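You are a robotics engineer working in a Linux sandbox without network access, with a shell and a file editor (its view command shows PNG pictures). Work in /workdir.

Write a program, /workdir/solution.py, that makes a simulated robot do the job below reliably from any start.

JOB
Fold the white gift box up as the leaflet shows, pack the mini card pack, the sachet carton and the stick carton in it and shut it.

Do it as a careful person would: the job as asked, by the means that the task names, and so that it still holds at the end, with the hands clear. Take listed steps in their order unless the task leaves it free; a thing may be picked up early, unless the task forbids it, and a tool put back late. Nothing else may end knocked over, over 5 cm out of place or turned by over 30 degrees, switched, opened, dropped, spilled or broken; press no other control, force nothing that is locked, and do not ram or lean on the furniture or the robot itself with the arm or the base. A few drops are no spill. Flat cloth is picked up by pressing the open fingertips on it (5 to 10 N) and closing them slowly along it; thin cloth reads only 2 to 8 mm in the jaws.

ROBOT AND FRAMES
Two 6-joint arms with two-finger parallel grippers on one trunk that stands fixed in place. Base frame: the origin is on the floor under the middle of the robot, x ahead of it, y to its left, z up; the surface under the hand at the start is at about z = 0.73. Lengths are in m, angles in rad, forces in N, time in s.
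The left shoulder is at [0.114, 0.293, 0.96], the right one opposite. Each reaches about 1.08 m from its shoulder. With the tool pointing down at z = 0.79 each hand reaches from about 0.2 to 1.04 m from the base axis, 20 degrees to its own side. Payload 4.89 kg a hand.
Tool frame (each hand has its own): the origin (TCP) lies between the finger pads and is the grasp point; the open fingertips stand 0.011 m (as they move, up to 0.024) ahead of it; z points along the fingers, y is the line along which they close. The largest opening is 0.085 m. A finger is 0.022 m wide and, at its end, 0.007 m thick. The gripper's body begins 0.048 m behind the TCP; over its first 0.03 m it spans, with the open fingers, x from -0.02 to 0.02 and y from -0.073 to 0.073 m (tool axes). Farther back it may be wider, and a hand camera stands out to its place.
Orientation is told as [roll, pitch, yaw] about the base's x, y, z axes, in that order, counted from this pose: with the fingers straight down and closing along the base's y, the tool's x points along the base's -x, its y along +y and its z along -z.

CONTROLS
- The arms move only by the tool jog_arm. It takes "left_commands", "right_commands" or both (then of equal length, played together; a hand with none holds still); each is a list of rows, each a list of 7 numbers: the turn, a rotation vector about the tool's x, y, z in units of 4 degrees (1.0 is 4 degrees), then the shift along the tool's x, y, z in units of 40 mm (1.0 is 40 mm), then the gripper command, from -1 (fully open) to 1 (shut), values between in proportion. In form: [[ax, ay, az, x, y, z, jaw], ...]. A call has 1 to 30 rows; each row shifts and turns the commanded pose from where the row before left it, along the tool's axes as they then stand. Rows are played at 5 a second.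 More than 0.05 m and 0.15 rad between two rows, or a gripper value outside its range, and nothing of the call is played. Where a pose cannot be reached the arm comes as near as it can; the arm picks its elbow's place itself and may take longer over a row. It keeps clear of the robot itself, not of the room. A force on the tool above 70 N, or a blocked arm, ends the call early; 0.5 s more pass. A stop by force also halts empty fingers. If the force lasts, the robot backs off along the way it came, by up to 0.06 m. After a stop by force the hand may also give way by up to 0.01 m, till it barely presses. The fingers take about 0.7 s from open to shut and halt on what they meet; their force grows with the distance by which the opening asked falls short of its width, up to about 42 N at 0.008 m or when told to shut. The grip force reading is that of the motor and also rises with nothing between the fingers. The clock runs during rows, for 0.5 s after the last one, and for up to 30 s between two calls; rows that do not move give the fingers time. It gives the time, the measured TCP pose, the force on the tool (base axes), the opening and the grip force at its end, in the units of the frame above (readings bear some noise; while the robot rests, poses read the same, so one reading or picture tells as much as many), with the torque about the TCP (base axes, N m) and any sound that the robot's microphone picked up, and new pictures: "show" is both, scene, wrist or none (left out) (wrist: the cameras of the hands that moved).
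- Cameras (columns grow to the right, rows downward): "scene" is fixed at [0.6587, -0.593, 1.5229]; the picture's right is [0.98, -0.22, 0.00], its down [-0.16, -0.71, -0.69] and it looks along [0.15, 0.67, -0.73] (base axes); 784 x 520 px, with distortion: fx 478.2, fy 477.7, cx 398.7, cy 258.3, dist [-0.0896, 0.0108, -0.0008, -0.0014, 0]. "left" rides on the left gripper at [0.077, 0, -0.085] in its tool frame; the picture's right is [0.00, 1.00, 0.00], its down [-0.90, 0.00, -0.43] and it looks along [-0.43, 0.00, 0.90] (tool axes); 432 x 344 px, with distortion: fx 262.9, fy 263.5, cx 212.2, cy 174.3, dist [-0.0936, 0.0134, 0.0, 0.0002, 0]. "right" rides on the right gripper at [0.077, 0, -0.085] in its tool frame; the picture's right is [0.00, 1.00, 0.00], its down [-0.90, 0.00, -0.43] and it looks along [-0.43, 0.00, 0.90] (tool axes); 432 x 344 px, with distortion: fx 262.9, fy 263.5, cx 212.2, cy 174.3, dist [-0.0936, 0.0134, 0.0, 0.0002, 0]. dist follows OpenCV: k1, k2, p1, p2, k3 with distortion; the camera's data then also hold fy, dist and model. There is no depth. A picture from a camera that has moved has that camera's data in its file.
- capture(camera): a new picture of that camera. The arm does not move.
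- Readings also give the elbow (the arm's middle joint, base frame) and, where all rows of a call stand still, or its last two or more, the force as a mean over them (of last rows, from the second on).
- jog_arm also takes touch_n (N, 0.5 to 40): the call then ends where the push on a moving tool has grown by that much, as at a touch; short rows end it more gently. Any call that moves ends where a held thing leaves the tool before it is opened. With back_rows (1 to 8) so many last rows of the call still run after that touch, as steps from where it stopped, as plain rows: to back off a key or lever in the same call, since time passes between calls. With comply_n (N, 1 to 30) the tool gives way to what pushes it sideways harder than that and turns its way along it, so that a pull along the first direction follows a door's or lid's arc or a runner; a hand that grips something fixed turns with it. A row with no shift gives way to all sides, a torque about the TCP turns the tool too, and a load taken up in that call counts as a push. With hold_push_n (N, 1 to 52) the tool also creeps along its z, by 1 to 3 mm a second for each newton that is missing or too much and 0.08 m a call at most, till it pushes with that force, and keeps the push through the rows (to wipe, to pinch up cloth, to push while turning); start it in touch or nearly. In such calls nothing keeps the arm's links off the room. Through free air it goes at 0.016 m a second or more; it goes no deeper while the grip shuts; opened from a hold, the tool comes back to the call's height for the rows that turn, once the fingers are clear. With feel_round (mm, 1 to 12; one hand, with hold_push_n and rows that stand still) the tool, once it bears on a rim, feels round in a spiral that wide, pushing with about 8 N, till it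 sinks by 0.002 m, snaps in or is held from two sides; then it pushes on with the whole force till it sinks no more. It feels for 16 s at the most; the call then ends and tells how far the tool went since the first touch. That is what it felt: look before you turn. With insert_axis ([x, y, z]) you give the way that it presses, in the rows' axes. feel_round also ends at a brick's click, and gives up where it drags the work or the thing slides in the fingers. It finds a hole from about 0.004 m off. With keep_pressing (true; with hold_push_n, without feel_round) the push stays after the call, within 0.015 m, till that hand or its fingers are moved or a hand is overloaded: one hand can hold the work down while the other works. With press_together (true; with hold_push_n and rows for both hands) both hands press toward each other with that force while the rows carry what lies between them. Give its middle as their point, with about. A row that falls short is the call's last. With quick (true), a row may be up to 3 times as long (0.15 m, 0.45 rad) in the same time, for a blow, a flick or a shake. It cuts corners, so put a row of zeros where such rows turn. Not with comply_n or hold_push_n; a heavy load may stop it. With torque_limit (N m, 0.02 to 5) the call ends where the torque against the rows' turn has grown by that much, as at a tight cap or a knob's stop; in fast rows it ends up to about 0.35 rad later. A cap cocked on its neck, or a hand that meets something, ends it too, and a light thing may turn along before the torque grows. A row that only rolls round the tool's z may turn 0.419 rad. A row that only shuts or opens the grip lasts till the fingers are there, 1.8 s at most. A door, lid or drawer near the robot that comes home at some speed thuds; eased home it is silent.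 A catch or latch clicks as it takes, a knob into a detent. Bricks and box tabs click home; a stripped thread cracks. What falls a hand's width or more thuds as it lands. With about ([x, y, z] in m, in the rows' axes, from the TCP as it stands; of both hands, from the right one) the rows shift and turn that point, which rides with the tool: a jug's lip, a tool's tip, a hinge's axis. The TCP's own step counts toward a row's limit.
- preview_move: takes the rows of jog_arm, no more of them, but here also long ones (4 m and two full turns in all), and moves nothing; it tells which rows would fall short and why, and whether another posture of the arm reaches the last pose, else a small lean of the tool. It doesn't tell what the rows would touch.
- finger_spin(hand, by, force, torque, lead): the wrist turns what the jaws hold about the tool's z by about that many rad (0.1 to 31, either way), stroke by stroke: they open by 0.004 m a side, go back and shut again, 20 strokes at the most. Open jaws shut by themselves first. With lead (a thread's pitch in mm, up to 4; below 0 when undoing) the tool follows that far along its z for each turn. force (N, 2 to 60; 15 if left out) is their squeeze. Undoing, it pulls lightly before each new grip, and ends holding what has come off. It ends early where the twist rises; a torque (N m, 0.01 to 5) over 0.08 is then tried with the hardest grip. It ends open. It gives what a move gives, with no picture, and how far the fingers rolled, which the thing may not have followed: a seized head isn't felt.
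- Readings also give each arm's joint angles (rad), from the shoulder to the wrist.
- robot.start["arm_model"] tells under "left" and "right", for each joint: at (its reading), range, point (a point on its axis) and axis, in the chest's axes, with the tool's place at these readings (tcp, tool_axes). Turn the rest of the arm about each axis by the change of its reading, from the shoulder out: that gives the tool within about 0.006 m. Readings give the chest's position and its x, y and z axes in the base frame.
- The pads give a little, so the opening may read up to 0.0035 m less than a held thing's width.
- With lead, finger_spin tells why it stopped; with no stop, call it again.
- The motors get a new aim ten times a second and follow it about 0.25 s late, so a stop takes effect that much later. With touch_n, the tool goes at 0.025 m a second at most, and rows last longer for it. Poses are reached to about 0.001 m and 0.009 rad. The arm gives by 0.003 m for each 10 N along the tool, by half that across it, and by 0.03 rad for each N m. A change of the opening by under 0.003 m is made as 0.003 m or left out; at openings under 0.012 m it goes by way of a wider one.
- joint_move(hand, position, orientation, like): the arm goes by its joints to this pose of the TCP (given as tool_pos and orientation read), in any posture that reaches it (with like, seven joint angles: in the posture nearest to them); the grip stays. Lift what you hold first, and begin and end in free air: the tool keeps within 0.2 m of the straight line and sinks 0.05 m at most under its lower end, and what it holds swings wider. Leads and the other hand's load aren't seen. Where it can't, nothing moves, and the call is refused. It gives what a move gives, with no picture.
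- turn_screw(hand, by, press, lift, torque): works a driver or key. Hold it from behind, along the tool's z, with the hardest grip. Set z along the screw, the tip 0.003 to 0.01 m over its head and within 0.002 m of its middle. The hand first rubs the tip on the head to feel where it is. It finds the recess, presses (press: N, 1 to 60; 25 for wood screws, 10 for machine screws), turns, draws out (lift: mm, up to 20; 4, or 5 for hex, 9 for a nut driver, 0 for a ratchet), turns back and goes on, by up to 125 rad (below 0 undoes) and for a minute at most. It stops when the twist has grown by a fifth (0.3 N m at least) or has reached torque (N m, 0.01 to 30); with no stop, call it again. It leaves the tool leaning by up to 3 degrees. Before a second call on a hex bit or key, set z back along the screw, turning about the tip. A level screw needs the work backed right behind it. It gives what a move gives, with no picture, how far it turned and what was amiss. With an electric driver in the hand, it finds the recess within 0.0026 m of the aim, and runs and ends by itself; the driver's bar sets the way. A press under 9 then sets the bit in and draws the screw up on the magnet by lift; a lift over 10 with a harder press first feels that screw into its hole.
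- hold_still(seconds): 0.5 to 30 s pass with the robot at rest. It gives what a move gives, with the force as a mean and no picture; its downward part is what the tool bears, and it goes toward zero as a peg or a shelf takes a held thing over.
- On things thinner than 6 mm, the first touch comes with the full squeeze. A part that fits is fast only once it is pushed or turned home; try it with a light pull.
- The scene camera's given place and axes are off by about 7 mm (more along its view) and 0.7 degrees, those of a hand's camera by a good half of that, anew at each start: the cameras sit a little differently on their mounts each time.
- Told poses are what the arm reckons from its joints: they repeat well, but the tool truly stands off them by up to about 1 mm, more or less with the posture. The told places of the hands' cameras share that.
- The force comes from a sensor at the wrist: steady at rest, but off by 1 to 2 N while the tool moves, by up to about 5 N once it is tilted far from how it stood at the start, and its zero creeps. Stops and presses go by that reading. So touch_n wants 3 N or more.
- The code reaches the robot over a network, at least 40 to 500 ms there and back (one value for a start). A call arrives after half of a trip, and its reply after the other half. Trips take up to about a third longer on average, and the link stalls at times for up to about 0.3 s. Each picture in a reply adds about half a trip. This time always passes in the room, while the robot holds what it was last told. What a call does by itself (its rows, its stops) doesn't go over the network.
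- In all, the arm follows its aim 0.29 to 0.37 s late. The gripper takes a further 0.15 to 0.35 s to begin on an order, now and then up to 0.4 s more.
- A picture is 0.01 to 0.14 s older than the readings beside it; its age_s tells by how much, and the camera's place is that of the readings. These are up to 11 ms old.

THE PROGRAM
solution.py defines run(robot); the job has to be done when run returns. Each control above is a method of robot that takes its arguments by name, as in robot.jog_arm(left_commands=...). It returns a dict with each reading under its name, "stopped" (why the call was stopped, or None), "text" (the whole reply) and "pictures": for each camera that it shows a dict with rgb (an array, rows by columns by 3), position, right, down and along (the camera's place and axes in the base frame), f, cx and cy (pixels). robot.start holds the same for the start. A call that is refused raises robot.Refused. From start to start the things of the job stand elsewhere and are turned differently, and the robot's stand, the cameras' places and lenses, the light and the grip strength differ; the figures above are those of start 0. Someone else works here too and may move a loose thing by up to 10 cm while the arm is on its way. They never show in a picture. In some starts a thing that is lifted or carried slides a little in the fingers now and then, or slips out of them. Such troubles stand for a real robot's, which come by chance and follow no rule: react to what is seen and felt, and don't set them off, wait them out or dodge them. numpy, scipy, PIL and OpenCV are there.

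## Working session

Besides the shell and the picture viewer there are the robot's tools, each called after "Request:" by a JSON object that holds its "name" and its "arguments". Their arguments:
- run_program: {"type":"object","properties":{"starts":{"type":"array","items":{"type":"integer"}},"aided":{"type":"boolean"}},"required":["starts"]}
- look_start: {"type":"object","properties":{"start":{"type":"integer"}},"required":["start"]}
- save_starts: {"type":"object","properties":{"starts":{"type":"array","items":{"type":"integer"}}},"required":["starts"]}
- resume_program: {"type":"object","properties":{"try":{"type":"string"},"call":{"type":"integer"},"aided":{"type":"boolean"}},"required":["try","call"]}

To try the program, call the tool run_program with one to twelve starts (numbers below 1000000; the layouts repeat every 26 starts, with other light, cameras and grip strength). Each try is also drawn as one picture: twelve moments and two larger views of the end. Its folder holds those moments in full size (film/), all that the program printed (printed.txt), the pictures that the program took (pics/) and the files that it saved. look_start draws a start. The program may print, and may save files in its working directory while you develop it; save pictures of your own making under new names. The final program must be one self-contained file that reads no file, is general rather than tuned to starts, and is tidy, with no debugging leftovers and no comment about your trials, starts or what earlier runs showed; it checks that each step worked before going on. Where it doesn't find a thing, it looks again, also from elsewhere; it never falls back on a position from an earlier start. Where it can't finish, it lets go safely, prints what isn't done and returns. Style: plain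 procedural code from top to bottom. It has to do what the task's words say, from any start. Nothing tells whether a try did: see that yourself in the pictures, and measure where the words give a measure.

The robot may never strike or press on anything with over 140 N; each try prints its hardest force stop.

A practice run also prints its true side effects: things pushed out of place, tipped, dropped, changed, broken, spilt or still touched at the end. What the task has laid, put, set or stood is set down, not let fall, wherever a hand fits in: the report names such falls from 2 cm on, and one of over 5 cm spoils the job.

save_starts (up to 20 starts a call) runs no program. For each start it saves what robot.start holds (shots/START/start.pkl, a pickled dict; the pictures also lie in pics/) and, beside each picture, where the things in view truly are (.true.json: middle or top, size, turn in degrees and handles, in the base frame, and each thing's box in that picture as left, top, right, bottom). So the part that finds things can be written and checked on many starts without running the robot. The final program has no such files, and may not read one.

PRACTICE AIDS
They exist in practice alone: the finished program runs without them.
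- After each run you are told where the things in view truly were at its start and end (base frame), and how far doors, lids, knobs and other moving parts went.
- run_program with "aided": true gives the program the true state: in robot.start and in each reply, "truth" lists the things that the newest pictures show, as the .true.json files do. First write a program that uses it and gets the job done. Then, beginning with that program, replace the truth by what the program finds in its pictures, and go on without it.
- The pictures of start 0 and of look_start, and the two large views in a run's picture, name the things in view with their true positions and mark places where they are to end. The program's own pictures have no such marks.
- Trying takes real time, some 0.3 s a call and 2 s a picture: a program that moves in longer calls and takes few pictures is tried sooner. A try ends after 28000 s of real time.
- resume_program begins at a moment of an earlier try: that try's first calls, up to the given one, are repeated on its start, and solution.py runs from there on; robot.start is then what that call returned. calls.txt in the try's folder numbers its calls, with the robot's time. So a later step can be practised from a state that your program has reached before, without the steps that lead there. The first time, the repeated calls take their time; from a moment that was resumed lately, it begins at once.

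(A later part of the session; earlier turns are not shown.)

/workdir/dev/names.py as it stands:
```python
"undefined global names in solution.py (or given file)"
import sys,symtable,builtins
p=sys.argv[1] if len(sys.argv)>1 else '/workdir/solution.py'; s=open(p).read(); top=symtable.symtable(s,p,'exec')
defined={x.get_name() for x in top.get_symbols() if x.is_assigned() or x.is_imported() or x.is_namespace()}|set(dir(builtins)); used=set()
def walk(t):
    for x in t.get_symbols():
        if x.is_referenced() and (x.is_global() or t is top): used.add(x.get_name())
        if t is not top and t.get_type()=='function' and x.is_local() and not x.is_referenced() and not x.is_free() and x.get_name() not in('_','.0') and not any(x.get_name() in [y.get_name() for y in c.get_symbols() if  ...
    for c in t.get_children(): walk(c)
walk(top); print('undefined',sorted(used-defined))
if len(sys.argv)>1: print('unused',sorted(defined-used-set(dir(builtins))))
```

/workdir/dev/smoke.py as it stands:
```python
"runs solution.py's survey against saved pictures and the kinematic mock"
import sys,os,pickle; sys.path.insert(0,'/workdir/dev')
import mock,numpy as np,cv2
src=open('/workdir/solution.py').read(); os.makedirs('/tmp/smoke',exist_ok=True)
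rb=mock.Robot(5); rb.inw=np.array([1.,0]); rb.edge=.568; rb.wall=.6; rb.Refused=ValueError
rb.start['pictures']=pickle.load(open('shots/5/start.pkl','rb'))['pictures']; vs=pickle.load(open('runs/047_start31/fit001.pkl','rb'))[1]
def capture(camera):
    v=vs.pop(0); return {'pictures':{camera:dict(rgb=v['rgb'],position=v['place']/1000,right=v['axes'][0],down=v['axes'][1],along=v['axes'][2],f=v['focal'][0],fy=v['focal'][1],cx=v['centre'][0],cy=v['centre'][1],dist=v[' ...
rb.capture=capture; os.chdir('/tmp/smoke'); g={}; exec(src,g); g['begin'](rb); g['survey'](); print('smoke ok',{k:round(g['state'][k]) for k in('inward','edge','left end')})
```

```bash
cd /workdir && rm -f dev/extra.py && dev/final; python dev/names.py solution.py | grep -v "unused local"; python dev/smoke.py; wc solution.py; awk 'length>110' solution.py | wc -l; ls bak
```

```text
1512 lines; longest 120
undefined []
unused ['run']
smoke ok {'inward': 0, 'edge': 569, 'left end': 594}
 1511  9429 71250 solution.py
51
69
final1
final2
final3
final4
final5
p_fold.py
p_lid.py
p_move.py
p_pack.py
p_see.py
wip6
```

```bash
cd /workdir && cat dev/p_pack.py
```

```text
# ---------------------------------------------------------------- packing

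def item_camera(hand, middle, yaw, period=180.0):
    """Of the headings along an item, the one nearest to the shoulder, in the box frame."""
    toward = heading(ARM_BASE[hand] - middle)
    return toward + wrap(yaw - toward, period) - state["box"]["yaw"]


def wide_views(hand):
    """Pictures of the table: from the fixed camera, again with the arms out of its way, then from the hand."""
    yield snap("scene")
    for either in ARM_BASE:
        stow(either)
    yield snap("scene")
    for x, y in ((-80, -330), (0, 0), (-220, -200)):
        yield look(hand, x, y, heading(to_box(ARM_BASE[hand]) - (x, y, 0)), 300, -15)


def rough_place(hand, name):
    """Where an item shows in a wide view; a poor fit counts only if no view gives a better one."""
    fits = []
    for view in wide_views(hand):
        found = find_item(view, name, box_origin(), 700)
        if found and found[2] < 16:
            fits.append(found)
            if found[2] < 6:
                break
    if not fits:
        raise Unfinished(f"the {name} was not found")
    return min(fits, key=lambda one: one[2])[0]


def spot_item(hand, name, middle):
    """Middle, heading and misfit of an item, measured from close above it; `middle` is where it was last seen."""
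    fits, height = [], 170
    for swing in (0, 0, 0, 35, 35, -35, -35, 0):
        found = find_item(look(hand, *to_box(middle)[:2], shoulder_side(hand) + swing, height), name, middle, 130)
        if not found or found[2] > 16:
            middle, height = rough_place(hand, name), 170
            continue
        beyond = stretch(hand, found[0]) > GRASP_REACH
        if beyond or (height < 170 and np.linalg.norm(found[0] - middle) < 12):
            fits.append(found)
            if found[2] < 2.5:
                break
        middle, height = found[0], 150 if beyond else 100
    if not fits:
        raise Unfinished(f"the {name} could not be measured")
    return min(fits, key=lambda one: one[2])


def needed_pull(hand, name, middle):
    """The way, in the box frame, that an item has to come before the hand can grasp it."""
    inward = (ARM_BASE[hand] - middle) * (1, 1, 0) / stretch(hand, middle)
    too_far = max(0.0, stretch(hand, middle) - GRASP_REACH)
    too_left = max(0.0, 3.5 * (wall_lean(hand, to_box(middle), attitude()) - 470 / SIZES[name][1]))
    return (too_far * inward + too_left * table_side()[1]) @ box_axes()


def draw_nearer(hand, name, middle, yaw):
    """Hook a fingertip behind an item that lies too far off to grasp, and draw it closer."""
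    way = needed_pull(hand, name, middle)
    side = heading(way) + wrap(yaw - state["box"]["yaw"] - heading(way), 90.0)
    toward = heading(ARM_BASE[hand] - middle) - state["box"]["yaw"]
    half = (corners_of(name, yaw) @ box_axes() @ unit(side)).max()
    lean = np.clip((stretch(hand, middle) + half - 870) / 4.6, 0, 42)
    axes = attitude(toward + wrap(side + 90 - toward, 180.0), toward, lean)
    axes = off_wall(hand, to_box(middle) - (half + 18) * unit(side), axes) @ axes
    start = to_box(middle) - (half + bulge(axes, unit(side)) + 9) * unit(side) + (7 + bulge(axes, Z)) * Z
    pull = 9 + (np.linalg.norm(way) + 10) / np.cos(np.radians(heading(way) - side))
    go_over(hand, start + 25 * Z, axes, height=90)
    move(hand, [at(start, axes)], step=5, touch_n=6)
    move(hand, [shifted(hand, pull * unit(side))], step=10, touch_n=15)
    move(hand, [shifted(hand, 8 * (Z - unit(side)))])
    travel(hand, [rise(hand, 60)])
    note("drawn", hand, None)


def is_inside(point):
    """Whether a point of the box frame lies in the box, whose back wall leans out with the open lid."""
    return abs(point[0]) < SIDE_X and FRONT_Y < point[1] < LID_Y


def has_room(name, middle, yaw, across):
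    """Whether the fingers open wide enough for this grip, and no wall stands where they come down."""
    size, point = SIZES[name][across], to_box(middle)
    reach = (size / 2 + FINGER_ROOM) * unit(yaw - state["box"]["yaw"] + 90 * across)
    return size < 78 and is_inside(point + reach) == is_inside(point) == is_inside(point - reach)


def stroke(hand, point, camera, gap, *shifts):
    """Come down over a point and draw the fingers on through the shifts, pressing on what they have met."""
    axes = attitude(item_camera(hand, to_world(point), state["box"]["yaw"] + camera))
    axes = off_wall(hand, point, axes) @ axes
    go_over(hand, point + 85 * Z, axes, gap, height=100)
    move(hand, [at(point + 7 * Z, axes, gap)], step=4, touch_n=4)
    note("touch", hand, None)
    manner = {"hold_push_n": 4} if tip(hand)[2] > ITEM_HEIGHT - 2 else {"touch_n": 10}
    move(hand, [shifted(hand, shift) for shift in shifts], step=3, **manner)
    note("dragged", hand, None)
    travel(hand, [rise(hand, 100)])


def push_inward(hand, name, middle, yaw):
    """Straddle a wall with the open fingers, and with the inner one push an item away from it.

    An item that leaves no gap at the front wall is pushed by its end, on a slant.
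    """
    x, y, _ = to_box(middle)
    inward, astray = -np.sign(x) * X, abs(x) - abs(SLOTS[name][0])
    over_side = -(SIDE_X - 5 + 85 / 2) * inward
    to_end = (SIDE_X - 12 - abs(x) - np.max(corners_of(name, yaw) @ box_axes() @ X)) * inward
    if y - SIZES[name][1] / 2 < FRONT_Y + 13:
        stroke(hand, over_side + (FRONT_Y + 19) * Y, 90, 85, to_end, to_end + 28 * inward + 16 * Y)
    elif astray > 18:
        stroke(hand, over_side + y * Y, 90, 85, to_end + astray * inward)
    else:
        stroke(hand, x * X + (FRONT_Y + 7.5 - FORK / 2) * Y, 0, FORK, 36 * Y)


def drag_aside(hand, middle, yaw):
    """Draw an item away from the walls under the fingertips; one that stands on its edge tips over."""
    point, across = to_box(middle) * (1, 1, 0), unit(yaw - state["box"]["yaw"] + 90)
    inside = is_inside(point)
    if abs(point[0]) < SIDE_X:
        point[1] = max(point[1], FRONT_Y + 22) if inside else min(point[1], FRONT_Y - 22)
    stroke(hand, point, heading(across), 0.0, np.copysign(45, across @ (-point if inside else point)) * across)


def grasp(hand, name, middle, yaw, across, offset):
    """Take an item across its length (0) or width (1), `offset` from its middle; tells whether it is in the fingers."""
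    size = SIZES[name][across]
    toward = heading(ARM_BASE[hand] - middle) - state["box"]["yaw"]
    lean = max(0.0, (stretch(hand, middle) - 905) / 4.6)
    axes = attitude(item_camera(hand, middle, yaw + 90 - 90 * across), toward, lean)
    axes = off_wall(hand, to_box(middle), axes) @ axes
    height = 7.5 + bulge(axes, Z) + 0.3 * size * abs(axes[2, 1])
    place, axes, _ = at(to_box(middle) + offset * unit(heading(axes[:, 0])) + height * Z, axes, size)
    gap = min(85.0, size + 14)
    travel(hand, [(place + 85 * Z, axes, gap)])
    if not move(hand, [(place, axes, gap)], step=5, touch_n=6):
        place = state[hand][0] + 1.5 * Z
    move(hand, [(place, axes, size - 5)], rest=4)
    note("grasp", hand, None)
    return abs(opening(hand) - size + 0.5) < 2.5


def carry(hand, place, axes):
    """Carry the held item above the box's walls and lower it onto a place; tells whether it got down."""
    gap = state[hand + "_gap"]
    if not move(hand, [shifted(hand, LIFT * Z), (place + LIFT * Z, axes, gap)], step=25, rest=1, carrying=True):
        return False
    for _ in range(2):
        move(hand, [(place - 2 * Z, axes, gap)], step=4, carrying=True, touch_n=6)
        if measured(hand)[0][2] < place[2] + 8:
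            break
    return measured(hand)[0][2] < place[2] + 8 + ITEM_HEIGHT


def put_in(hand, name, across, offset):
    """Set the held item down in the box, or else back where it lay."""
    place, axes = state[hand]
    camera = item_camera(hand, box_origin(), state["box"]["yaw"] + 90 - 90 * across)
    level = attitude(camera, camera, -np.degrees(np.arcsin(axes[2, 0])))
    point = (*SLOTS[name], 7.0 + bulge(level, Z)) + offset * unit(camera)
    if not carry(hand, *at(point, level, SIZES[name][across])[:2]):
        carry(hand, place, axes)
        raise Unfinished(f"something is in the way of the {name}")
    note("set", hand, None)


def shift_item(hand, name, middle, yaw, lying_flat, missed):
    """Carry an item into the box or, where no grip is left, move it clear; tells whether it was set down."""
    grips = [grip for grip in GRIPS if has_room(name, middle, yaw, grip[0])]
    failures = missed.pop(name, 0)
    if not grips and lying_flat and is_inside(to_box(middle)):
        push_inward(hand, name, middle, yaw)
    elif failures >= len(grips):
        drag_aside(hand, middle, yaw)
    elif grasp(hand, name, middle, yaw, *grips[failures]):
        put_in(hand, name, *grips[failures])
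        return True
    else:
        missed[name] = failures + 1
        print(f"Trouble: the {name} is not in the fingers")
    return False


def is_packed(name, middle, yaw, slack):
    """Within `slack` of its place in the box, and clear of where the wings and the flap come down."""
    x, y, _ = to_box(middle + corners_of(name, yaw)).T
    astray = np.abs(np.column_stack([x, y]) - SLOTS[name]) - np.divide(SIZES[name], 2)
    return astray.max() < slack and np.abs(x).max() < 88 and -66 < y.min() and y.max() < 78


def pack_items(hand, places):
    """Put each item in its place and look at it there. One that has fallen is picked up and set down again.

    Handling an item inside the box may shift those that are packed already, so these get another look at the end.
    """
    todo, again, set_down = list(places), [], set()
    tries, missed = dict.fromkeys(places, 0), {}

    def turn_of(name):
        """First one that may lie on another, or astray in the box; last one that must be drawn past the others."""
        point = to_box(places[name])
        pull = np.linalg.norm(needed_pull(hand, name, places[name]))
        return point[2] < ITEM_HEIGHT / 2, not is_inside(point), tries[name] // 5, pull, tries[name]

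    for _ in range(45):
        name = min(todo, key=turn_of)
        locate(y=20, hand=hand)
        places[name], yaw, misfit = spot_item(hand, name, places[name])
        stubborn = tries[name] >= 10
        if (name in set_down or stubborn) and is_packed(name, places[name], yaw, 200 if stubborn else 9):
            todo.remove(name)
            if not todo:
                todo, again = again, []
            if not todo:
                return
        elif tries[name] >= 16:
            break
        elif name == min(todo, key=turn_of):
            set_down.discard(name)
            if is_inside(to_box(places[name])):
                again = [other for other in places if other not in todo]
            try:
                if needed_pull(hand, name, places[name]).any():
                    draw_nearer(hand, name, places[name], yaw)
                else:
                    tries[name] += 1
                    if shift_item(hand, name, places[name], yaw, misfit < 3, missed):
                        set_down.add(name)
            except Unfinished as trouble:
                print("Trouble:", trouble)
            places[name] = to_world((*tip(hand)[:2], ITEM_HEIGHT))
            move(hand, [shifted(hand, 0 * Z, min(85.0, state[hand + "_gap"] + 13))], rest=3)
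    raise Unfinished("not packed: " + ", ".join(todo))


def pack():
    places = {name: rough_place("right", name) for name in SIZES}
    hand = min(ARM_BASE, key=lambda name: stretch(name, places["mini card pack"]) + stretch(name, box_origin()))
    stow("left" if hand == "right" else "right")
    if hand == "left":
        views = [look(hand, 0, 20, camera, height) for camera, height in ((0, 230), (-70, 150))]
        state["box"] = fit(views, state["box"], mount_doubts(hand))
        learn_white(views[0])
        note("survey", None, views)
    pack_items(hand, places)
    if hand == "left":
        stow(hand)
```

```bash
cd /workdir && mkdir -p bak/final6 && cp solution.py dev/p_*.py bak/final6/ && ls bak/final6 && grep -n "note(" solution.py | head
```

```text
p_fold.py
p_lid.py
p_move.py
p_pack.py
p_run.py
p_see.py
solution.py
```

Request:
{"name": "run_program", "arguments": {"starts": [10400,10401,10402,10403,10404,10405,10406,10407,10408,10409,10423,10425]}}

```text
start 10400: the program ran to its end; ended at 892 s after 290 calls; force stops 0; side effects: none; picture: runs/107_start10400/film.png
truly, at the start (base frame, m): white gift box middle [0.771, 0.045, 0.731], turned -163.0 degrees; mini card pack middle [0.84, 0.388, 0.742], turned -49.0 degrees; white gift box inside top [0.771, 0.043, 0.733], turned -163.0 degrees; sachet carton middle [0.9, 0.441, 0.742], turned -50.0 degrees; stick carton middle [0.79, 0.344, 0.742], turned -48.0 degrees; white gift box right side middle [0.646, 0.007, 0.731], turned to 0.0 degrees (shut 90.0, open 0.0); white gift box right back ear middle [0.677, -0.096, 0.731], turned to 0.0 degrees (shut 90.0, open 0.0); white gift box right front ear middle [0.615, 0.11, 0.731], turned to -0.0 degrees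 (shut 90.0, open 0.0); white gift box right lid wing middle [0.719, -0.2, 0.731], turned to 0.0 degrees (shut 90.0, open 0.0); white gift box back wall middle [0.803, -0.062, 0.731], turned to -0.0 degrees (shut 90.0, open 0.0); white gift box front wall middle [0.739, 0.151, 0.731], turned to -0.0 degrees (shut 90.0, open 0.0); white gift box inner wall middle [0.72, 0.212, 0.731], turned to -0.0 degrees (shut 90.0, open 0.0); white gift box lid middle [0.833, -0.163, 0.731], turned to 0.0 degrees (shut 90.0, open 0.0); white gift box wall top middle [0.73, 0.182, 0.731], turned to -0.0 degrees (shut 90.0, open 0.0); gift tray middle [0.849, 0.397, 0.736], turned -49.0 degrees
truly, at the end (base frame, m): white gift box middle [0.688, -0.031, 0.731], turned 180.0 degrees; mini card pack middle [0.732, -0.027, 0.741], turned 0.0 degrees; white gift box inside top [0.688, -0.032, 0.733], turned 180.0 degrees; sachet carton middle [0.646, -0.027, 0.741], turned 0.0 degrees; stick carton middle [0.686, -0.085, 0.741], turned 0.0 degrees; white gift box lid middle [0.688, -0.038, 0.789], turned to 92.2 degrees (shut 90.0, open 0.0); white gift box wall top middle [0.688, 0.048, 0.79], turned to 90.0 degrees (shut 90.0, open 0.0); white gift box left lid wing middle [0.784, -0.034, 0.767], turned to 93.8 degrees (shut 90.0, open 0.0); white gift box left side middle [0.79, -0.031, 0.761], turned to 89.6 degrees (shut 90.0, open 0.0); white gift box lid flap middle [0.688, 0.04, 0.765], turned to 87.6 degrees (shut 90.0, open 0.0); white gift box left back ear middle [0.76, -0.109, 0.761], turned to 89.5 degrees (shut 90.0, open 0.0); white gift box inner wall middle [0.688, 0.044, 0.761], turned to 89.3 degrees (shut 90.0, open 0.0); white gift box back wall middle [0.688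, -0.113, 0.761], turned to 87.8 degrees (shut 90.0, open 0.0); white gift box front wall middle [0.688, 0.051, 0.761], turned to 89.5 degrees (shut 90.0, open 0.0); white gift box right lid wing middle [0.593, -0.034, 0.767], turned to 95.5 degrees (shut 90.0, open 0.0); white gift box right back ear middle [0.616, -0.109, 0.761], turned to 89.5 degrees (shut 90.0, open 0.0)
truly, parts that move: white gift box right side turns from 90 (shut) to 0 (open) degrees: 0 at the start, 0 to 147.5 on the way, 89.4 at the end; white gift box right back ear turns from 90 (shut) to 0 (open) degrees: 0 at the start, -29.8 to 152.7 on the way, 89.5 at the end; white gift box right front ear turns from 90 (shut) to 0 (open) degrees: -0 at the start, -29.9 to 157.1 on the way, 89.6 at the end; white gift box right lid wing turns from 90 (shut) to 0 (open) degrees: 0 at the start, 0 to 161.8 on the way, 95.5 at the end; white gift box back wall turns from 90 (shut) to 0 (open) degrees: -0 at the start, -0.1 to 90.4 on the way, 87.8 at the end; white gift box front wall turns from 90 (shut) to 0 (open) degrees: -0 at the start, -0 to 90.5 on the way, 89.5 at the end; white gift box inner wall turns from 90 (shut) to 0 (open) degrees: -0 at the start, -0 to 109.1 on the way, 89.3 at the end; white gift box lid turns from 90 (shut) to 0 (open) degrees: 0 at the start, -0.5 to 92.7 on the way, 92.2 at the end
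The box is folded, packed and shut.

start 10401: the program ran to its end; ended at 801 s after 290 calls; force stops 0; side effects: none; picture: runs/107_start10401/film.png
truly, at the start (base frame, m): white gift box middle [0.554, -0.578, 0.731], turned 133.0 degrees; mini card pack middle [0.801, -0.339, 0.742], turned 2.0 degrees; white gift box inside top [0.553, -0.579, 0.733], turned 133.0 degrees; sachet carton middle [0.798, -0.259, 0.742], turned 1.0 degrees; stick carton middle [0.803, -0.406, 0.742], turned 3.0 degrees; white gift box right back ear middle [0.386, -0.556, 0.731], turned to 0.0 degrees (shut 90.0, open 0.0); white gift box right side middle [0.464, -0.483, 0.731], turned to 0.0 degrees (shut 90.0, open 0.0); white gift box back wall middle [0.473, -0.654, 0.731], turned to -0.0 degrees (shut 90.0, open 0.0); white gift box right front ear middle [0.543, -0.409, 0.731], turned to -0.0 degrees (shut 90.0, open 0.0); white gift box right lid wing middle [0.312, -0.641, 0.731], turned to 0.0 degrees (shut 90.0, open 0.0); white gift box lid middle [0.397, -0.726, 0.731], turned to 0.0 degrees (shut 90.0, open 0.0); white gift box front wall middle [0.635, -0.502, 0.731], turned to -0.0 degrees (shut 90.0, open 0.0); white gift box wall top middle [0.658, -0.479, 0.731], turned to -0.0 degrees (shut 90.0, open 0.0); white gift box inner wall middle [0.681, -0.458, 0.731], turned to -0.0 degrees (shut 90.0, open 0.0); white gift box left back ear middle [0.565, -0.746, 0.731], turned to 0.0 degrees (shut 90.0, open 0.0); white gift box left side middle [0.644, -0.673, 0.731], turned to 0.0 degrees (shut 90.0, open 0.0)
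truly, at the end (base frame, m): sachet carton middle [0.563, -0.423, 0.741], turned -45.0 degrees; stick carton middle [0.552, -0.492, 0.741], turned -45.0 degrees; white gift box lid middle [0.585, -0.461, 0.789], turned to 92.3 degrees (shut 90.0, open 0.0); white gift box wall top middle [0.646, -0.401, 0.789], turned to 91.3 degrees (shut 90.0, open 0.0); white gift box left lid wing middle [0.655, -0.526, 0.767], turned to 95.4 degrees (shut 90.0, open 0.0); white gift box left side middle [0.662, -0.528, 0.761], turned to 89.4 degrees (shut 90.0, open 0.0); white gift box lid flap middle [0.64, -0.407, 0.764], turned to 87.5 degrees (shut 90.0, open 0.0); white gift box inner wall middle [0.643, -0.403, 0.761], turned to 87.9 degrees (shut 90.0, open 0.0); white gift box front wall middle [0.648, -0.398, 0.761], turned to 89.5 degrees (shut 90.0, open 0.0); white gift box back wall middle [0.532, -0.515, 0.761], turned to 87.9 degrees (shut 90.0, open 0.0); white gift box right lid wing middle [0.52, -0.392, 0.767], turned to 95.4 degrees (shut 90.0, open 0.0); white gift box right front ear middle [0.594, -0.35, 0.761], turned to 89.6 degrees (shut 90.0, open 0.0); white gift box right side middle [0.518, -0.384, 0.761], turned to 89.4 degrees (shut 90.0, open 0.0); gift tray middle [0.8, -0.327, 0.736], turned 2.0 degrees; box leaflet middle [0.754, -0.831, 0.863], turned -126.0 degrees
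truly, parts that move: white gift box right back ear turns from 90 (shut) to 0 (open) degrees: 0 at the start, -28 to 157.4 on the way, 89.5 at the end; white gift box right side turns from 90 (shut) to 0 (open) degrees: 0 at the start, 0 to 147.1 on the way, 89.4 at the end; white gift box back wall turns from 90 (shut) to 0 (open) degrees: -0 at the start, -0.4 to 90.4 on the way, 87.9 at the end; white gift box right front ear turns from 90 (shut) to 0 (open) degrees: -0 at the start, -28.1 to 151.5 on the way, 89.6 at the end; white gift box right lid wing turns from 90 (shut) to 0 (open) degrees: 0 at the start, 0 to 162 on the way, 95.4 at the end; white gift box lid turns from 90 (shut) to 0 (open) degrees: 0 at the start, -0.5 to 92.3 on the way, 92.3 at the end; white gift box front wall turns from 90 (shut) to 0 (open) degrees: -0 at the start, -0 to 90.5 on the way, 89.5 at the end; white gift box wall top turns from 90 (shut) to 0 (open) degrees: -0 at the start, -0 to 96 on the way, 91.3 at the end
The box is folded, packed and shut.

start 10402: the program ran to its end; ended at 1008 s after 312 calls; force stops 0; side effects: none; picture: runs/107_start10402/film.png
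truly, at the start (base frame, m): white gift box middle [0.661, -0.377, 0.731], turned 136.0 degrees; mini card pack middle [0.944, -0.113, 0.742], turned 99.0 degrees; white gift box inside top [0.66, -0.378, 0.733], turned 136.0 degrees; sachet carton middle [0.865, -0.126, 0.742], turned 98.0 degrees; stick carton middle [1.01, -0.102, 0.742], turned 100.0 degrees; white gift box back wall middle [0.585, -0.457, 0.731], turned to -0.0 degrees (shut 90.0, open 0.0); white gift box left back ear middle [0.681, -0.545, 0.731], turned to 0.0 degrees (shut 90.0, open 0.0); white gift box lid middle [0.512, -0.533, 0.731], turned to 0.0 degrees (shut 90.0, open 0.0); white gift box left lid wing middle [0.596, -0.618, 0.731], turned to 0.0 degrees (shut 90.0, open 0.0); white gift box left side middle [0.756, -0.467, 0.731], turned to 0.0 degrees (shut 90.0, open 0.0); white gift box right back ear middle [0.493, -0.364, 0.731], turned to 0.0 degrees (shut 90.0, open 0.0); white gift box right lid wing middle [0.423, -0.453, 0.731], turned to 0.0 degrees (shut 90.0, open 0.0); white gift box right side middle [0.567, -0.286, 0.731], turned to 0.0 degrees (shut 90.0, open 0.0); white gift box lid flap middle [0.442, -0.606, 0.731], turned to 0.0 degrees (shut 90.0, open 0.0); white gift box front wall middle [0.738, -0.297, 0.731], turned to -0.0 degrees (shut 90.0, open 0.0); box leaflet middle [0.869, -0.629, 0.863], turned -137.0 degrees
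truly, at the end (base frame, m): white gift box middle [0.654, -0.319, 0.731], turned 135.0 degrees; mini card pack middle [0.685, -0.347, 0.741], turned -45.0 degrees; sachet carton middle [0.628, -0.286, 0.741], turned -45.0 degrees; stick carton middle [0.614, -0.357, 0.741], turned -45.0 degrees; white gift box lid middle [0.649, -0.324, 0.789], turned to 92.4 degrees (shut 90.0, open 0.0); white gift box wall top middle [0.71, -0.264, 0.79], turned to 86.5 degrees (shut 90.0, open 0.0); white gift box left side middle [0.726, -0.391, 0.761], turned to 89.6 degrees (shut 90.0, open 0.0); white gift box lid flap middle [0.704, -0.269, 0.764], turned to 87.4 degrees (shut 90.0, open 0.0); white gift box inner wall middle [0.707, -0.266, 0.761], turned to 92.8 degrees (shut 90.0, open 0.0); white gift box back wall middle [0.596, -0.378, 0.761], turned to 87.9 degrees (shut 90.0, open 0.0); white gift box front wall middle [0.712, -0.261, 0.761], turned to 89.5 degrees (shut 90.0, open 0.0); white gift box right lid wing middle [0.584, -0.255, 0.767], turned to 95.4 degrees (shut 90.0, open 0.0); white gift box right front ear middle [0.658, -0.213, 0.761], turned to 89.6 degrees (shut 90.0, open 0.0); white gift box right side middle [0.582, -0.247, 0.761], turned to 89.4 degrees (shut 90.0, open 0.0); gift tray middle [0.931, -0.115, 0.736], turned 99.0 degrees; box leaflet middle [0.869, -0.629, 0.863], turned -137.0 degrees
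truly, parts that move: white gift box back wall turns from 90 (shut) to 0 (open) degrees: -0 at the start, -0.4 to 90.5 on the way, 87.9 at the end; white gift box left back ear turns from 90 (shut) to 0 (open) degrees: 0 at the start, -27.9 to 150.1 on the way, 89.5 at the end; white gift box lid turns from 90 (shut) to 0 (open) degrees: 0 at the start, -0.5 to 92.5 on the way, 92.4 at the end; white gift box left lid wing turns from 90 (shut) to 0 (open) degrees: 0 at the start, 0 to 162.4 on the way, 96 at the end; white gift box left side turns from 90 (shut) to 0 (open) degrees: 0 at the start, 0 to 146.9 on the way, 89.6 at the end; white gift box right back ear turns from 90 (shut) to 0 (open) degrees: 0 at the start, -31.3 to 159.4 on the way, 90.3 at the end; white gift box right lid wing turns from 90 (shut) to 0 (open) degrees: 0 at the start, 0 to 161.2 on the way, 95.4 at the end; white gift box right side turns from 90 (shut) to 0 (open) degrees: 0 at the start, 0 to 147.8 on the way, 89.4 at the end
The box is folded, packed and shut.

start 10403: the program ran to its end; ended at 856 s after 290 calls; force stops 0; side effects: none; picture: runs/107_start10403/film.png
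truly, at the start (base frame, m): white gift box middle [0.695, -0.421, 0.731], turned 134.0 degrees; mini card pack middle [0.89, -0.117, 0.742], turned 130.0 degrees; white gift box inside top [0.694, -0.422, 0.733], turned 134.0 degrees; sachet carton middle [0.829, -0.168, 0.742], turned 129.0 degrees; stick carton middle [0.941, -0.074, 0.742], turned 131.0 degrees; white gift box right lid wing middle [0.453, -0.486, 0.731], turned to 0.0 degrees (shut 90.0, open 0.0); white gift box right back ear middle [0.527, -0.4, 0.731], turned to 0.0 degrees (shut 90.0, open 0.0); white gift box lid middle [0.538, -0.57, 0.731], turned to 0.0 degrees (shut 90.0, open 0.0); white gift box back wall middle [0.615, -0.497, 0.731], turned to -0.0 degrees (shut 90.0, open 0.0); white gift box lid flap middle [0.465, -0.639, 0.731], turned to 0.0 degrees (shut 90.0, open 0.0); white gift box right side middle [0.605, -0.326, 0.731], turned to 0.0 degrees (shut 90.0, open 0.0); white gift box left lid wing middle [0.618, -0.659, 0.731], turned to 0.0 degrees (shut 90.0, open 0.0); white gift box left back ear middle [0.707, -0.59, 0.731], turned to 0.0 degrees (shut 90.0, open 0.0); white gift box right front ear middle [0.683, -0.252, 0.731], turned to -0.0 degrees (shut 90.0, open 0.0); white gift box front wall middle [0.775, -0.344, 0.731], turned to -0.0 degrees (shut 90.0, open 0.0); white gift box left side middle [0.785, -0.515, 0.731], turned to 0.0 degrees (shut 90.0, open 0.0)
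truly, at the end (base frame, m): white gift box middle [0.656, -0.321, 0.731], turned 135.0 degrees; mini card pack middle [0.691, -0.35, 0.741], turned 136.0 degrees; sachet carton middle [0.628, -0.288, 0.741], turned 136.0 degrees; stick carton middle [0.618, -0.36, 0.741], turned 135.0 degrees; white gift box lid middle [0.651, -0.326, 0.789], turned to 92.3 degrees (shut 90.0, open 0.0); white gift box wall top middle [0.711, -0.266, 0.79], turned to 90.2 degrees (shut 90.0, open 0.0); white gift box left lid wing middle [0.72, -0.391, 0.767], turned to 96.2 degrees (shut 90.0, open 0.0); white gift box left side middle [0.728, -0.393, 0.761], turned to 89.4 degrees (shut 90.0, open 0.0); white gift box lid flap middle [0.705, -0.272, 0.764], turned to 87.6 degrees (shut 90.0, open 0.0); white gift box inner wall middle [0.708, -0.268, 0.761], turned to 89.1 degrees (shut 90.0, open 0.0); white gift box front wall middle [0.713, -0.263, 0.761], turned to 89.5 degrees (shut 90.0, open 0.0); white gift box back wall middle [0.597, -0.38, 0.761], turned to 87.9 degrees (shut 90.0, open 0.0); white gift box right lid wing middle [0.586, -0.257, 0.767], turned to 95.4 degrees (shut 90.0, open 0.0); white gift box right front ear middle [0.659, -0.215, 0.761], turned to 89.6 degrees (shut 90.0, open 0.0); white gift box right side middle [0.583, -0.25, 0.761], turned to 89.5 degrees (shut 90.0, open 0.0); gift tray middle [0.881, -0.125, 0.736], turned 130.0 degrees
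truly, parts that move: white gift box right lid wing turns from 90 (shut) to 0 (open) degrees: 0 at the start, 0 to 161.7 on the way, 95.4 at the end; white gift box right back ear turns from 90 (shut) to 0 (open) degrees: 0 at the start, -45.3 to 159.4 on the way, 90.6 at the end; white gift box lid turns from 90 (shut) to 0 (open) degrees: 0 at the start, -0.5 to 92.4 on the way, 92.3 at the end; white gift box back wall turns from 90 (shut) to 0 (open) degrees: -0 at the start, -0.3 to 90.4 on the way, 87.9 at the end; white gift box lid flap turns from 90 (shut) to 0 (open) degrees: 0 at the start, 0 to 134.3 on the way, 87.6 at the end; white gift box right side turns from 90 (shut) to 0 (open) degrees: 0 at the start, 0 to 151.3 on the way, 89.5 at the end; white gift box left lid wing turns from 90 (shut) to 0 (open) degrees: 0 at the start, 0 to 163.1 on the way, 96.2 at the end; white gift box left back ear turns from 90 (shut) to 0 (open) degrees: 0 at the start, -29.3 to 152.8 on the way, 89.5 at the end
The box is folded, packed and shut.

start 10404: the program ran to its end; ended at 968 s after 302 calls; force stops 0; side effects: none; picture: runs/107_start10404/film.png
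truly, at the start (base frame, m): white gift box middle [0.686, -0.357, 0.731], turned 148.0 degrees; mini card pack middle [0.95, -0.117, 0.742], turned -86.0 degrees; white gift box inside top [0.685, -0.358, 0.733], turned 148.0 degrees; sachet carton middle [1.03, -0.112, 0.742], turned -87.0 degrees; stick carton middle [0.883, -0.121, 0.742], turned -85.0 degrees; white gift box right back ear middle [0.518, -0.38, 0.731], turned to 0.0 degrees (shut 90.0, open 0.0); white gift box right lid wing middle [0.468, -0.481, 0.731], turned to 0.0 degrees (shut 90.0, open 0.0); white gift box right side middle [0.574, -0.288, 0.731], turned to 0.0 degrees (shut 90.0, open 0.0); white gift box back wall middle [0.627, -0.451, 0.731], turned to -0.0 degrees (shut 90.0, open 0.0); white gift box lid middle [0.572, -0.541, 0.731], turned to 0.0 degrees (shut 90.0, open 0.0); white gift box right front ear middle [0.631, -0.197, 0.731], turned to -0.0 degrees (shut 90.0, open 0.0); white gift box lid flap middle [0.519, -0.627, 0.731], turned to 0.0 degrees (shut 90.0, open 0.0); white gift box front wall middle [0.744, -0.263, 0.731], turned to -0.0 degrees (shut 90.0, open 0.0); white gift box left lid wing middle [0.672, -0.607, 0.731], turned to 0.0 degrees (shut 90.0, open 0.0); white gift box left back ear middle [0.74, -0.517, 0.731], turned to 0.0 degrees (shut 90.0, open 0.0); white gift box inner wall middle [0.778, -0.208, 0.731], turned to -0.0 degrees (shut 90.0, open 0.0)
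truly, at the end (base frame, m): white gift box middle [0.654, -0.321, 0.731], turned 135.0 degrees; mini card pack middle [0.687, -0.348, 0.741], turned 135.0 degrees; white gift box inside top [0.653, -0.322, 0.733], turned 135.0 degrees; sachet carton middle [0.627, -0.286, 0.741], turned 135.0 degrees; stick carton middle [0.616, -0.357, 0.741], turned 135.0 degrees; white gift box lid middle [0.649, -0.326, 0.788], turned to 93.3 degrees (shut 90.0, open 0.0); white gift box wall top middle [0.71, -0.265, 0.79], turned to 87.9 degrees (shut 90.0, open 0.0); white gift box left side middle [0.726, -0.393, 0.761], turned to 89.7 degrees (shut 90.0, open 0.0); white gift box left front ear middle [0.761, -0.316, 0.761], turned to 89.6 degrees (shut 90.0, open 0.0); white gift box lid flap middle [0.704, -0.271, 0.761], turned to 86.6 degrees (shut 90.0, open 0.0); white gift box inner wall middle [0.707, -0.268, 0.761], turned to 91.4 degrees (shut 90.0, open 0.0); white gift box front wall middle [0.712, -0.263, 0.761], turned to 89.5 degrees (shut 90.0, open 0.0); white gift box back wall middle [0.596, -0.379, 0.761], turned to 88.0 degrees (shut 90.0, open 0.0); white gift box right lid wing middle [0.584, -0.256, 0.765], turned to 94.8 degrees (shut 90.0, open 0.0); white gift box right front ear middle [0.659, -0.214, 0.761], turned to 89.6 degrees (shut 90.0, open 0.0); white gift box right side middle [0.582, -0.249, 0.761], turned to 89.7 degrees (shut 90.0, open 0.0)
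truly, parts that move: white gift box right back ear turns from 90 (shut) to 0 (open) degrees: 0 at the start, -35.5 to 158.7 on the way, 90.5 at the end; white gift box right lid wing turns from 90 (shut) to 0 (open) degrees: 0 at the start, 0 to 160.3 on the way, 94.8 at the end; white gift box right side turns from 90 (shut) to 0 (open) degrees: 0 at the start, 0 to 148.8 on the way, 89.7 at the end; white gift box back wall turns from 90 (shut) to 0 (open) degrees: -0 at the start, -0.1 to 90.5 on the way, 88 at the end; white gift box lid turns from 90 (shut) to 0 (open) degrees: 0 at the start, -0.5 to 93.3 on the way, 93.3 at the end; white gift box right front ear turns from 90 (shut) to 0 (open) degrees: -0 at the start, -35.5 to 153.4 on the way, 89.6 at the end; white gift box lid flap turns from 90 (shut) to 0 (open) degrees: 0 at the start, 0 to 134.5 on the way, 86.6 at the end; white gift box front wall turns from 90 (shut) to 0 (open) degrees: -0 at the start, -0 to 90.4 on the way, 89.5 at the end
The box is folded, packed and shut.

start 10405: the program ran to its end; ended at 873 s after 287 calls; force stops 0; side effects: none; picture: runs/107_start10405/film.png
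truly, at the start (base frame, m): white gift box middle [0.778, -0.005, 0.731], turned 180.0 degrees; mini card pack middle [0.794, 0.345, 0.742], turned -166.0 degrees; white gift box inside top [0.778, -0.006, 0.733], turned 180.0 degrees; sachet carton middle [0.814, 0.267, 0.742], turned -167.0 degrees; stick carton middle [0.777, 0.41, 0.742], turned -165.0 degrees; white gift box right back ear middle [0.647, -0.112, 0.731], turned to 0.0 degrees (shut 90.0, open 0.0); white gift box right side middle [0.647, -0.005, 0.731], turned to 0.0 degrees (shut 90.0, open 0.0); white gift box right lid wing middle [0.658, -0.224, 0.731], turned to 0.0 degrees (shut 90.0, open 0.0); white gift box back wall middle [0.778, -0.115, 0.731], turned to -0.0 degrees (shut 90.0, open 0.0); white gift box right front ear middle [0.648, 0.103, 0.731], turned to -0.0 degrees (shut 90.0, open 0.0); white gift box lid middle [0.778, -0.221, 0.731], turned to 0.0 degrees (shut 90.0, open 0.0); white gift box lid flap middle [0.778, -0.322, 0.731], turned to 0.0 degrees (shut 90.0, open 0.0); white gift box front wall middle [0.778, 0.106, 0.731], turned to -0.0 degrees (shut 90.0, open 0.0); white gift box wall top middle [0.778, 0.139, 0.731], turned to -0.0 degrees (shut 90.0, open 0.0); gift tray middle [0.797, 0.333, 0.736], turned -166.0 degrees; white gift box left back ear middle [0.908, -0.112, 0.731], turned to 0.0 degrees (shut 90.0, open 0.0)
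truly, at the end (base frame, m): white gift box middle [0.691, -0.03, 0.731], turned -180.0 degrees; mini card pack middle [0.732, -0.026, 0.741], turned -180.0 degrees; white gift box inside top [0.691, -0.032, 0.733], turned -180.0 degrees; sachet carton middle [0.646, -0.026, 0.741], turned -180.0 degrees; stick carton middle [0.688, -0.083, 0.741], turned 180.0 degrees; white gift box lid middle [0.691, -0.037, 0.789], turned to 92.5 degrees (shut 90.0, open 0.0); white gift box wall top middle [0.691, 0.048, 0.789], turned to 91.5 degrees (shut 90.0, open 0.0); white gift box left lid wing middle [0.786, -0.034, 0.767], turned to 94.6 degrees (shut 90.0, open 0.0); white gift box left side middle [0.793, -0.03, 0.761], turned to 89.5 degrees (shut 90.0, open 0.0); white gift box lid flap middle [0.691, 0.04, 0.764], turned to 87.3 degrees (shut 90.0, open 0.0); white gift box left back ear middle [0.764, -0.108, 0.761], turned to 89.5 degrees (shut 90.0, open 0.0); white gift box inner wall middle [0.691, 0.045, 0.761], turned to 87.7 degrees (shut 90.0, open 0.0); white gift box front wall middle [0.691, 0.052, 0.761], turned to 89.5 degrees (shut 90.0, open 0.0); white gift box back wall middle [0.691, -0.113, 0.761], turned to 87.9 degrees (shut 90.0, open 0.0); white gift box right lid wing middle [0.596, -0.034, 0.767], turned to 94.4 degrees (shut 90.0, open 0.0); white gift box right back ear middle [0.619, -0.109, 0.761], turned to 89.5 degrees (shut 90.0, open 0.0)
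truly, parts that move: white gift box right back ear turns from 90 (shut) to 0 (open) degrees: 0 at the start, -39.2 to 155.7 on the way, 89.5 at the end; white gift box right side turns from 90 (shut) to 0 (open) degrees: 0 at the start, 0 to 149.7 on the way, 89.5 at the end; white gift box right lid wing turns from 90 (shut) to 0 (open) degrees: 0 at the start, 0 to 159.9 on the way, 94.4 at the end; white gift box back wall turns from 90 (shut) to 0 (open) degrees: -0 at the start, -0.1 to 90.4 on the way, 87.9 at the end; white gift box right front ear turns from 90 (shut) to 0 (open) degrees: -0 at the start, -39.3 to 156.2 on the way, 89.6 at the end; white gift box lid turns from 90 (shut) to 0 (open) degrees: 0 at the start, -0.5 to 92.5 on the way, 92.5 at the end; white gift box lid flap turns from 90 (shut) to 0 (open) degrees: 0 at the start, 0 to 134.5 on the way, 87.3 at the end; white gift box front wall turns from 90 (shut) to 0 (open) degrees: -0 at the start, -0 to 90.5 on the way, 89.5 at the end
The box is folded, packed and shut.

start 10406: the program ran to its end; ended at 809 s after 288 calls; force stops 0; side effects: none; picture: runs/107_start10406/film.png
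truly, at the start (base frame, m): white gift box middle [0.748, 0.012, 0.731], turned 178.0 degrees; mini card pack middle [0.887, 0.376, 0.742], turned 139.0 degrees; white gift box inside top [0.748, 0.01, 0.733], turned 178.0 degrees; sachet carton middle [0.835, 0.316, 0.742], turned 138.0 degrees; stick carton middle [0.931, 0.427, 0.742], turned 140.0 degrees; white gift box right back ear middle [0.614, -0.091, 0.731], turned to 0.0 degrees (shut 90.0, open 0.0); white gift box right side middle [0.618, 0.017, 0.731], turned to 0.0 degrees (shut 90.0, open 0.0); white gift box back wall middle [0.744, -0.099, 0.731], turned to -0.0 degrees (shut 90.0, open 0.0); white gift box right lid wing middle [0.62, -0.203, 0.731], turned to 0.0 degrees (shut 90.0, open 0.0); white gift box right front ear middle [0.622, 0.124, 0.731], turned to -0.0 degrees (shut 90.0, open 0.0); white gift box lid middle [0.74, -0.205, 0.731], turned to 0.0 degrees (shut 90.0, open 0.0); white gift box front wall middle [0.753, 0.122, 0.731], turned to -0.0 degrees (shut 90.0, open 0.0); white gift box wall top middle [0.754, 0.155, 0.731], turned to -0.0 degrees (shut 90.0, open 0.0); white gift box left back ear middle [0.874, -0.101, 0.731], turned to 0.0 degrees (shut 90.0, open 0.0); white gift box inner wall middle [0.756, 0.186, 0.731], turned to -0.0 degrees (shut 90.0, open 0.0); white gift box left side middle [0.879, 0.006, 0.731], turned to 0.0 degrees (shut 90.0, open 0.0)
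truly, at the end (base frame, m): white gift box middle [0.689, -0.032, 0.731], turned -180.0 degrees; mini card pack middle [0.731, -0.028, 0.741], turned 180.0 degrees; white gift box inside top [0.689, -0.034, 0.733], turned -180.0 degrees; sachet carton middle [0.646, -0.029, 0.741], turned 180.0 degrees; stick carton middle [0.688, -0.087, 0.741], turned -180.0 degrees; white gift box lid middle [0.689, -0.039, 0.79], turned to 91.9 degrees (shut 90.0, open 0.0); white gift box wall top middle [0.689, 0.047, 0.79], turned to 89.4 degrees (shut 90.0, open 0.0); white gift box left lid wing middle [0.785, -0.035, 0.767], turned to 94.4 degrees (shut 90.0, open 0.0); white gift box left side middle [0.791, -0.031, 0.761], turned to 89.4 degrees (shut 90.0, open 0.0); white gift box lid flap middle [0.689, 0.038, 0.766], turned to 87.9 degrees (shut 90.0, open 0.0); white gift box left back ear middle [0.762, -0.11, 0.761], turned to 89.5 degrees (shut 90.0, open 0.0); white gift box inner wall middle [0.689, 0.043, 0.761], turned to 89.9 degrees (shut 90.0, open 0.0); white gift box front wall middle [0.689, 0.05, 0.761], turned to 89.5 degrees (shut 90.0, open 0.0); white gift box back wall middle [0.69, -0.115, 0.761], turned to 87.8 degrees (shut 90.0, open 0.0); white gift box right lid wing middle [0.594, -0.036, 0.767], turned to 94.3 degrees (shut 90.0, open 0.0); white gift box right back ear middle [0.618, -0.111, 0.761], turned to 89.5 degrees (shut 90.0, open 0.0)
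truly, parts that move: white gift box right back ear turns from 90 (shut) to 0 (open) degrees: 0 at the start, -36.4 to 156 on the way, 89.5 at the end; white gift box right side turns from 90 (shut) to 0 (open) degrees: 0 at the start, 0 to 149.1 on the way, 89.4 at the end; white gift box back wall turns from 90 (shut) to 0 (open) degrees: -0 at the start, -0.1 to 90.4 on the way, 87.8 at the end; white gift box right lid wing turns from 90 (shut) to 0 (open) degrees: 0 at the start, 0 to 160.1 on the way, 94.3 at the end; white gift box right front ear turns from 90 (shut) to 0 (open) degrees: -0 at the start, -36.5 to 157.2 on the way, 89.6 at the end; white gift box lid turns from 90 (shut) to 0 (open) degrees: 0 at the start, -0.4 to 92.2 on the way, 91.9 at the end; white gift box front wall turns from 90 (shut) to 0 (open) degrees: -0 at the start, -0 to 90.5 on the way, 89.5 at the end; white gift box wall top turns from 90 (shut) to 0 (open) degrees: -0 at the start, -0 to 97.2 on the way, 89.4 at the end
The box is folded, packed and shut.

start 10407: the program ran to its end; ended at 836 s after 296 calls; force stops 0; side effects: none; picture: runs/107_start10407/film.png
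truly, at the start (base frame, m): white gift box middle [0.803, 0.065, 0.731], turned 163.0 degrees; mini card pack middle [0.844, 0.438, 0.742], turned -95.0 degrees; white gift box inside top [0.803, 0.063, 0.733], turned 163.0 degrees; sachet carton middle [0.924, 0.431, 0.742], turned -96.0 degrees; stick carton middle [0.777, 0.443, 0.742], turned -94.0 degrees; white gift box right lid wing middle [0.625, -0.111, 0.731], turned to 0.0 degrees (shut 90.0, open 0.0); white gift box right back ear middle [0.647, 0.0, 0.731], turned to 0.0 degrees (shut 90.0, open 0.0); white gift box lid middle [0.741, -0.142, 0.731], turned to 0.0 degrees (shut 90.0, open 0.0); white gift box right side middle [0.678, 0.103, 0.731], turned to 0.0 degrees (shut 90.0, open 0.0); white gift box back wall middle [0.771, -0.041, 0.731], turned to -0.0 degrees (shut 90.0, open 0.0); white gift box lid flap middle [0.711, -0.239, 0.731], turned to 0.0 degrees (shut 90.0, open 0.0); white gift box right front ear middle [0.709, 0.206, 0.731], turned to -0.0 degrees (shut 90.0, open 0.0); white gift box left lid wing middle [0.854, -0.18, 0.731], turned to 0.0 degrees (shut 90.0, open 0.0); gift tray middle [0.856, 0.437, 0.736], turned -95.0 degrees; white gift box left back ear middle [0.897, -0.076, 0.731], turned to 0.0 degrees (shut 90.0, open 0.0)
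truly, at the end (base frame, m): white gift box middle [0.74, -0.032, 0.731], turned 180.0 degrees; mini card pack middle [0.785, -0.029, 0.741], turned -179.0 degrees; white gift box inside top [0.74, -0.034, 0.733], turned 180.0 degrees; sachet carton middle [0.697, -0.028, 0.741], turned -180.0 degrees; stick carton middle [0.739, -0.087, 0.741], turned 179.0 degrees; white gift box lid middle [0.74, -0.04, 0.791], turned to 91.4 degrees (shut 90.0, open 0.0); white gift box wall top middle [0.74, 0.046, 0.789], turned to 92.9 degrees (shut 90.0, open 0.0); white gift box left lid wing middle [0.835, -0.036, 0.768], turned to 94.8 degrees (shut 90.0, open 0.0); white gift box back wall middle [0.739, -0.115, 0.761], turned to 87.8 degrees (shut 90.0, open 0.0); white gift box lid flap middle [0.74, 0.038, 0.767], turned to 88.4 degrees (shut 90.0, open 0.0); white gift box left back ear middle [0.812, -0.111, 0.761], turned to 89.5 degrees (shut 90.0, open 0.0); white gift box left side middle [0.841, -0.033, 0.761], turned to 89.6 degrees (shut 90.0, open 0.0); white gift box inner wall middle [0.74, 0.042, 0.761], turned to 86.4 degrees (shut 90.0, open 0.0); white gift box right lid wing middle [0.644, -0.036, 0.768], turned to 94.8 degrees (shut 90.0, open 0.0); white gift box front wall middle [0.74, 0.049, 0.761], turned to 89.5 degrees (shut 90.0, open 0.0); white gift box right back ear middle [0.667, -0.111, 0.761], turned to 89.5 degrees (shut 90.0, open 0.0)
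truly, parts that move: white gift box right lid wing turns from 90 (shut) to 0 (open) degrees: 0 at the start, 0 to 161.1 on the way, 94.8 at the end; white gift box right back ear turns from 90 (shut) to 0 (open) degrees: 0 at the start, -38.1 to 157.5 on the way, 89.5 at the end; white gift box lid turns from 90 (shut) to 0 (open) degrees: 0 at the start, -0.5 to 91.4 on the way, 91.4 at the end; white gift box right side turns from 90 (shut) to 0 (open) degrees: 0 at the start, 0 to 149.5 on the way, 89.7 at the end; white gift box back wall turns from 90 (shut) to 0 (open) degrees: -0 at the start, -0.3 to 90.4 on the way, 87.8 at the end; white gift box lid flap turns from 90 (shut) to 0 (open) degrees: 0 at the start, 0 to 134.5 on the way, 88.4 at the end; white gift box right front ear turns from 90 (shut) to 0 (open) degrees: -0 at the start, -38.2 to 155.9 on the way, 89.6 at the end; white gift box left lid wing turns from 90 (shut) to 0 (open) degrees: 0 at the start, 0 to 161.1 on the way, 94.8 at the end
The box is folded, packed and shut.

start 10408: the program ran to its end; ended at 824 s after 289 calls; force stops 0; side effects: none; picture: runs/107_start10408/film.png
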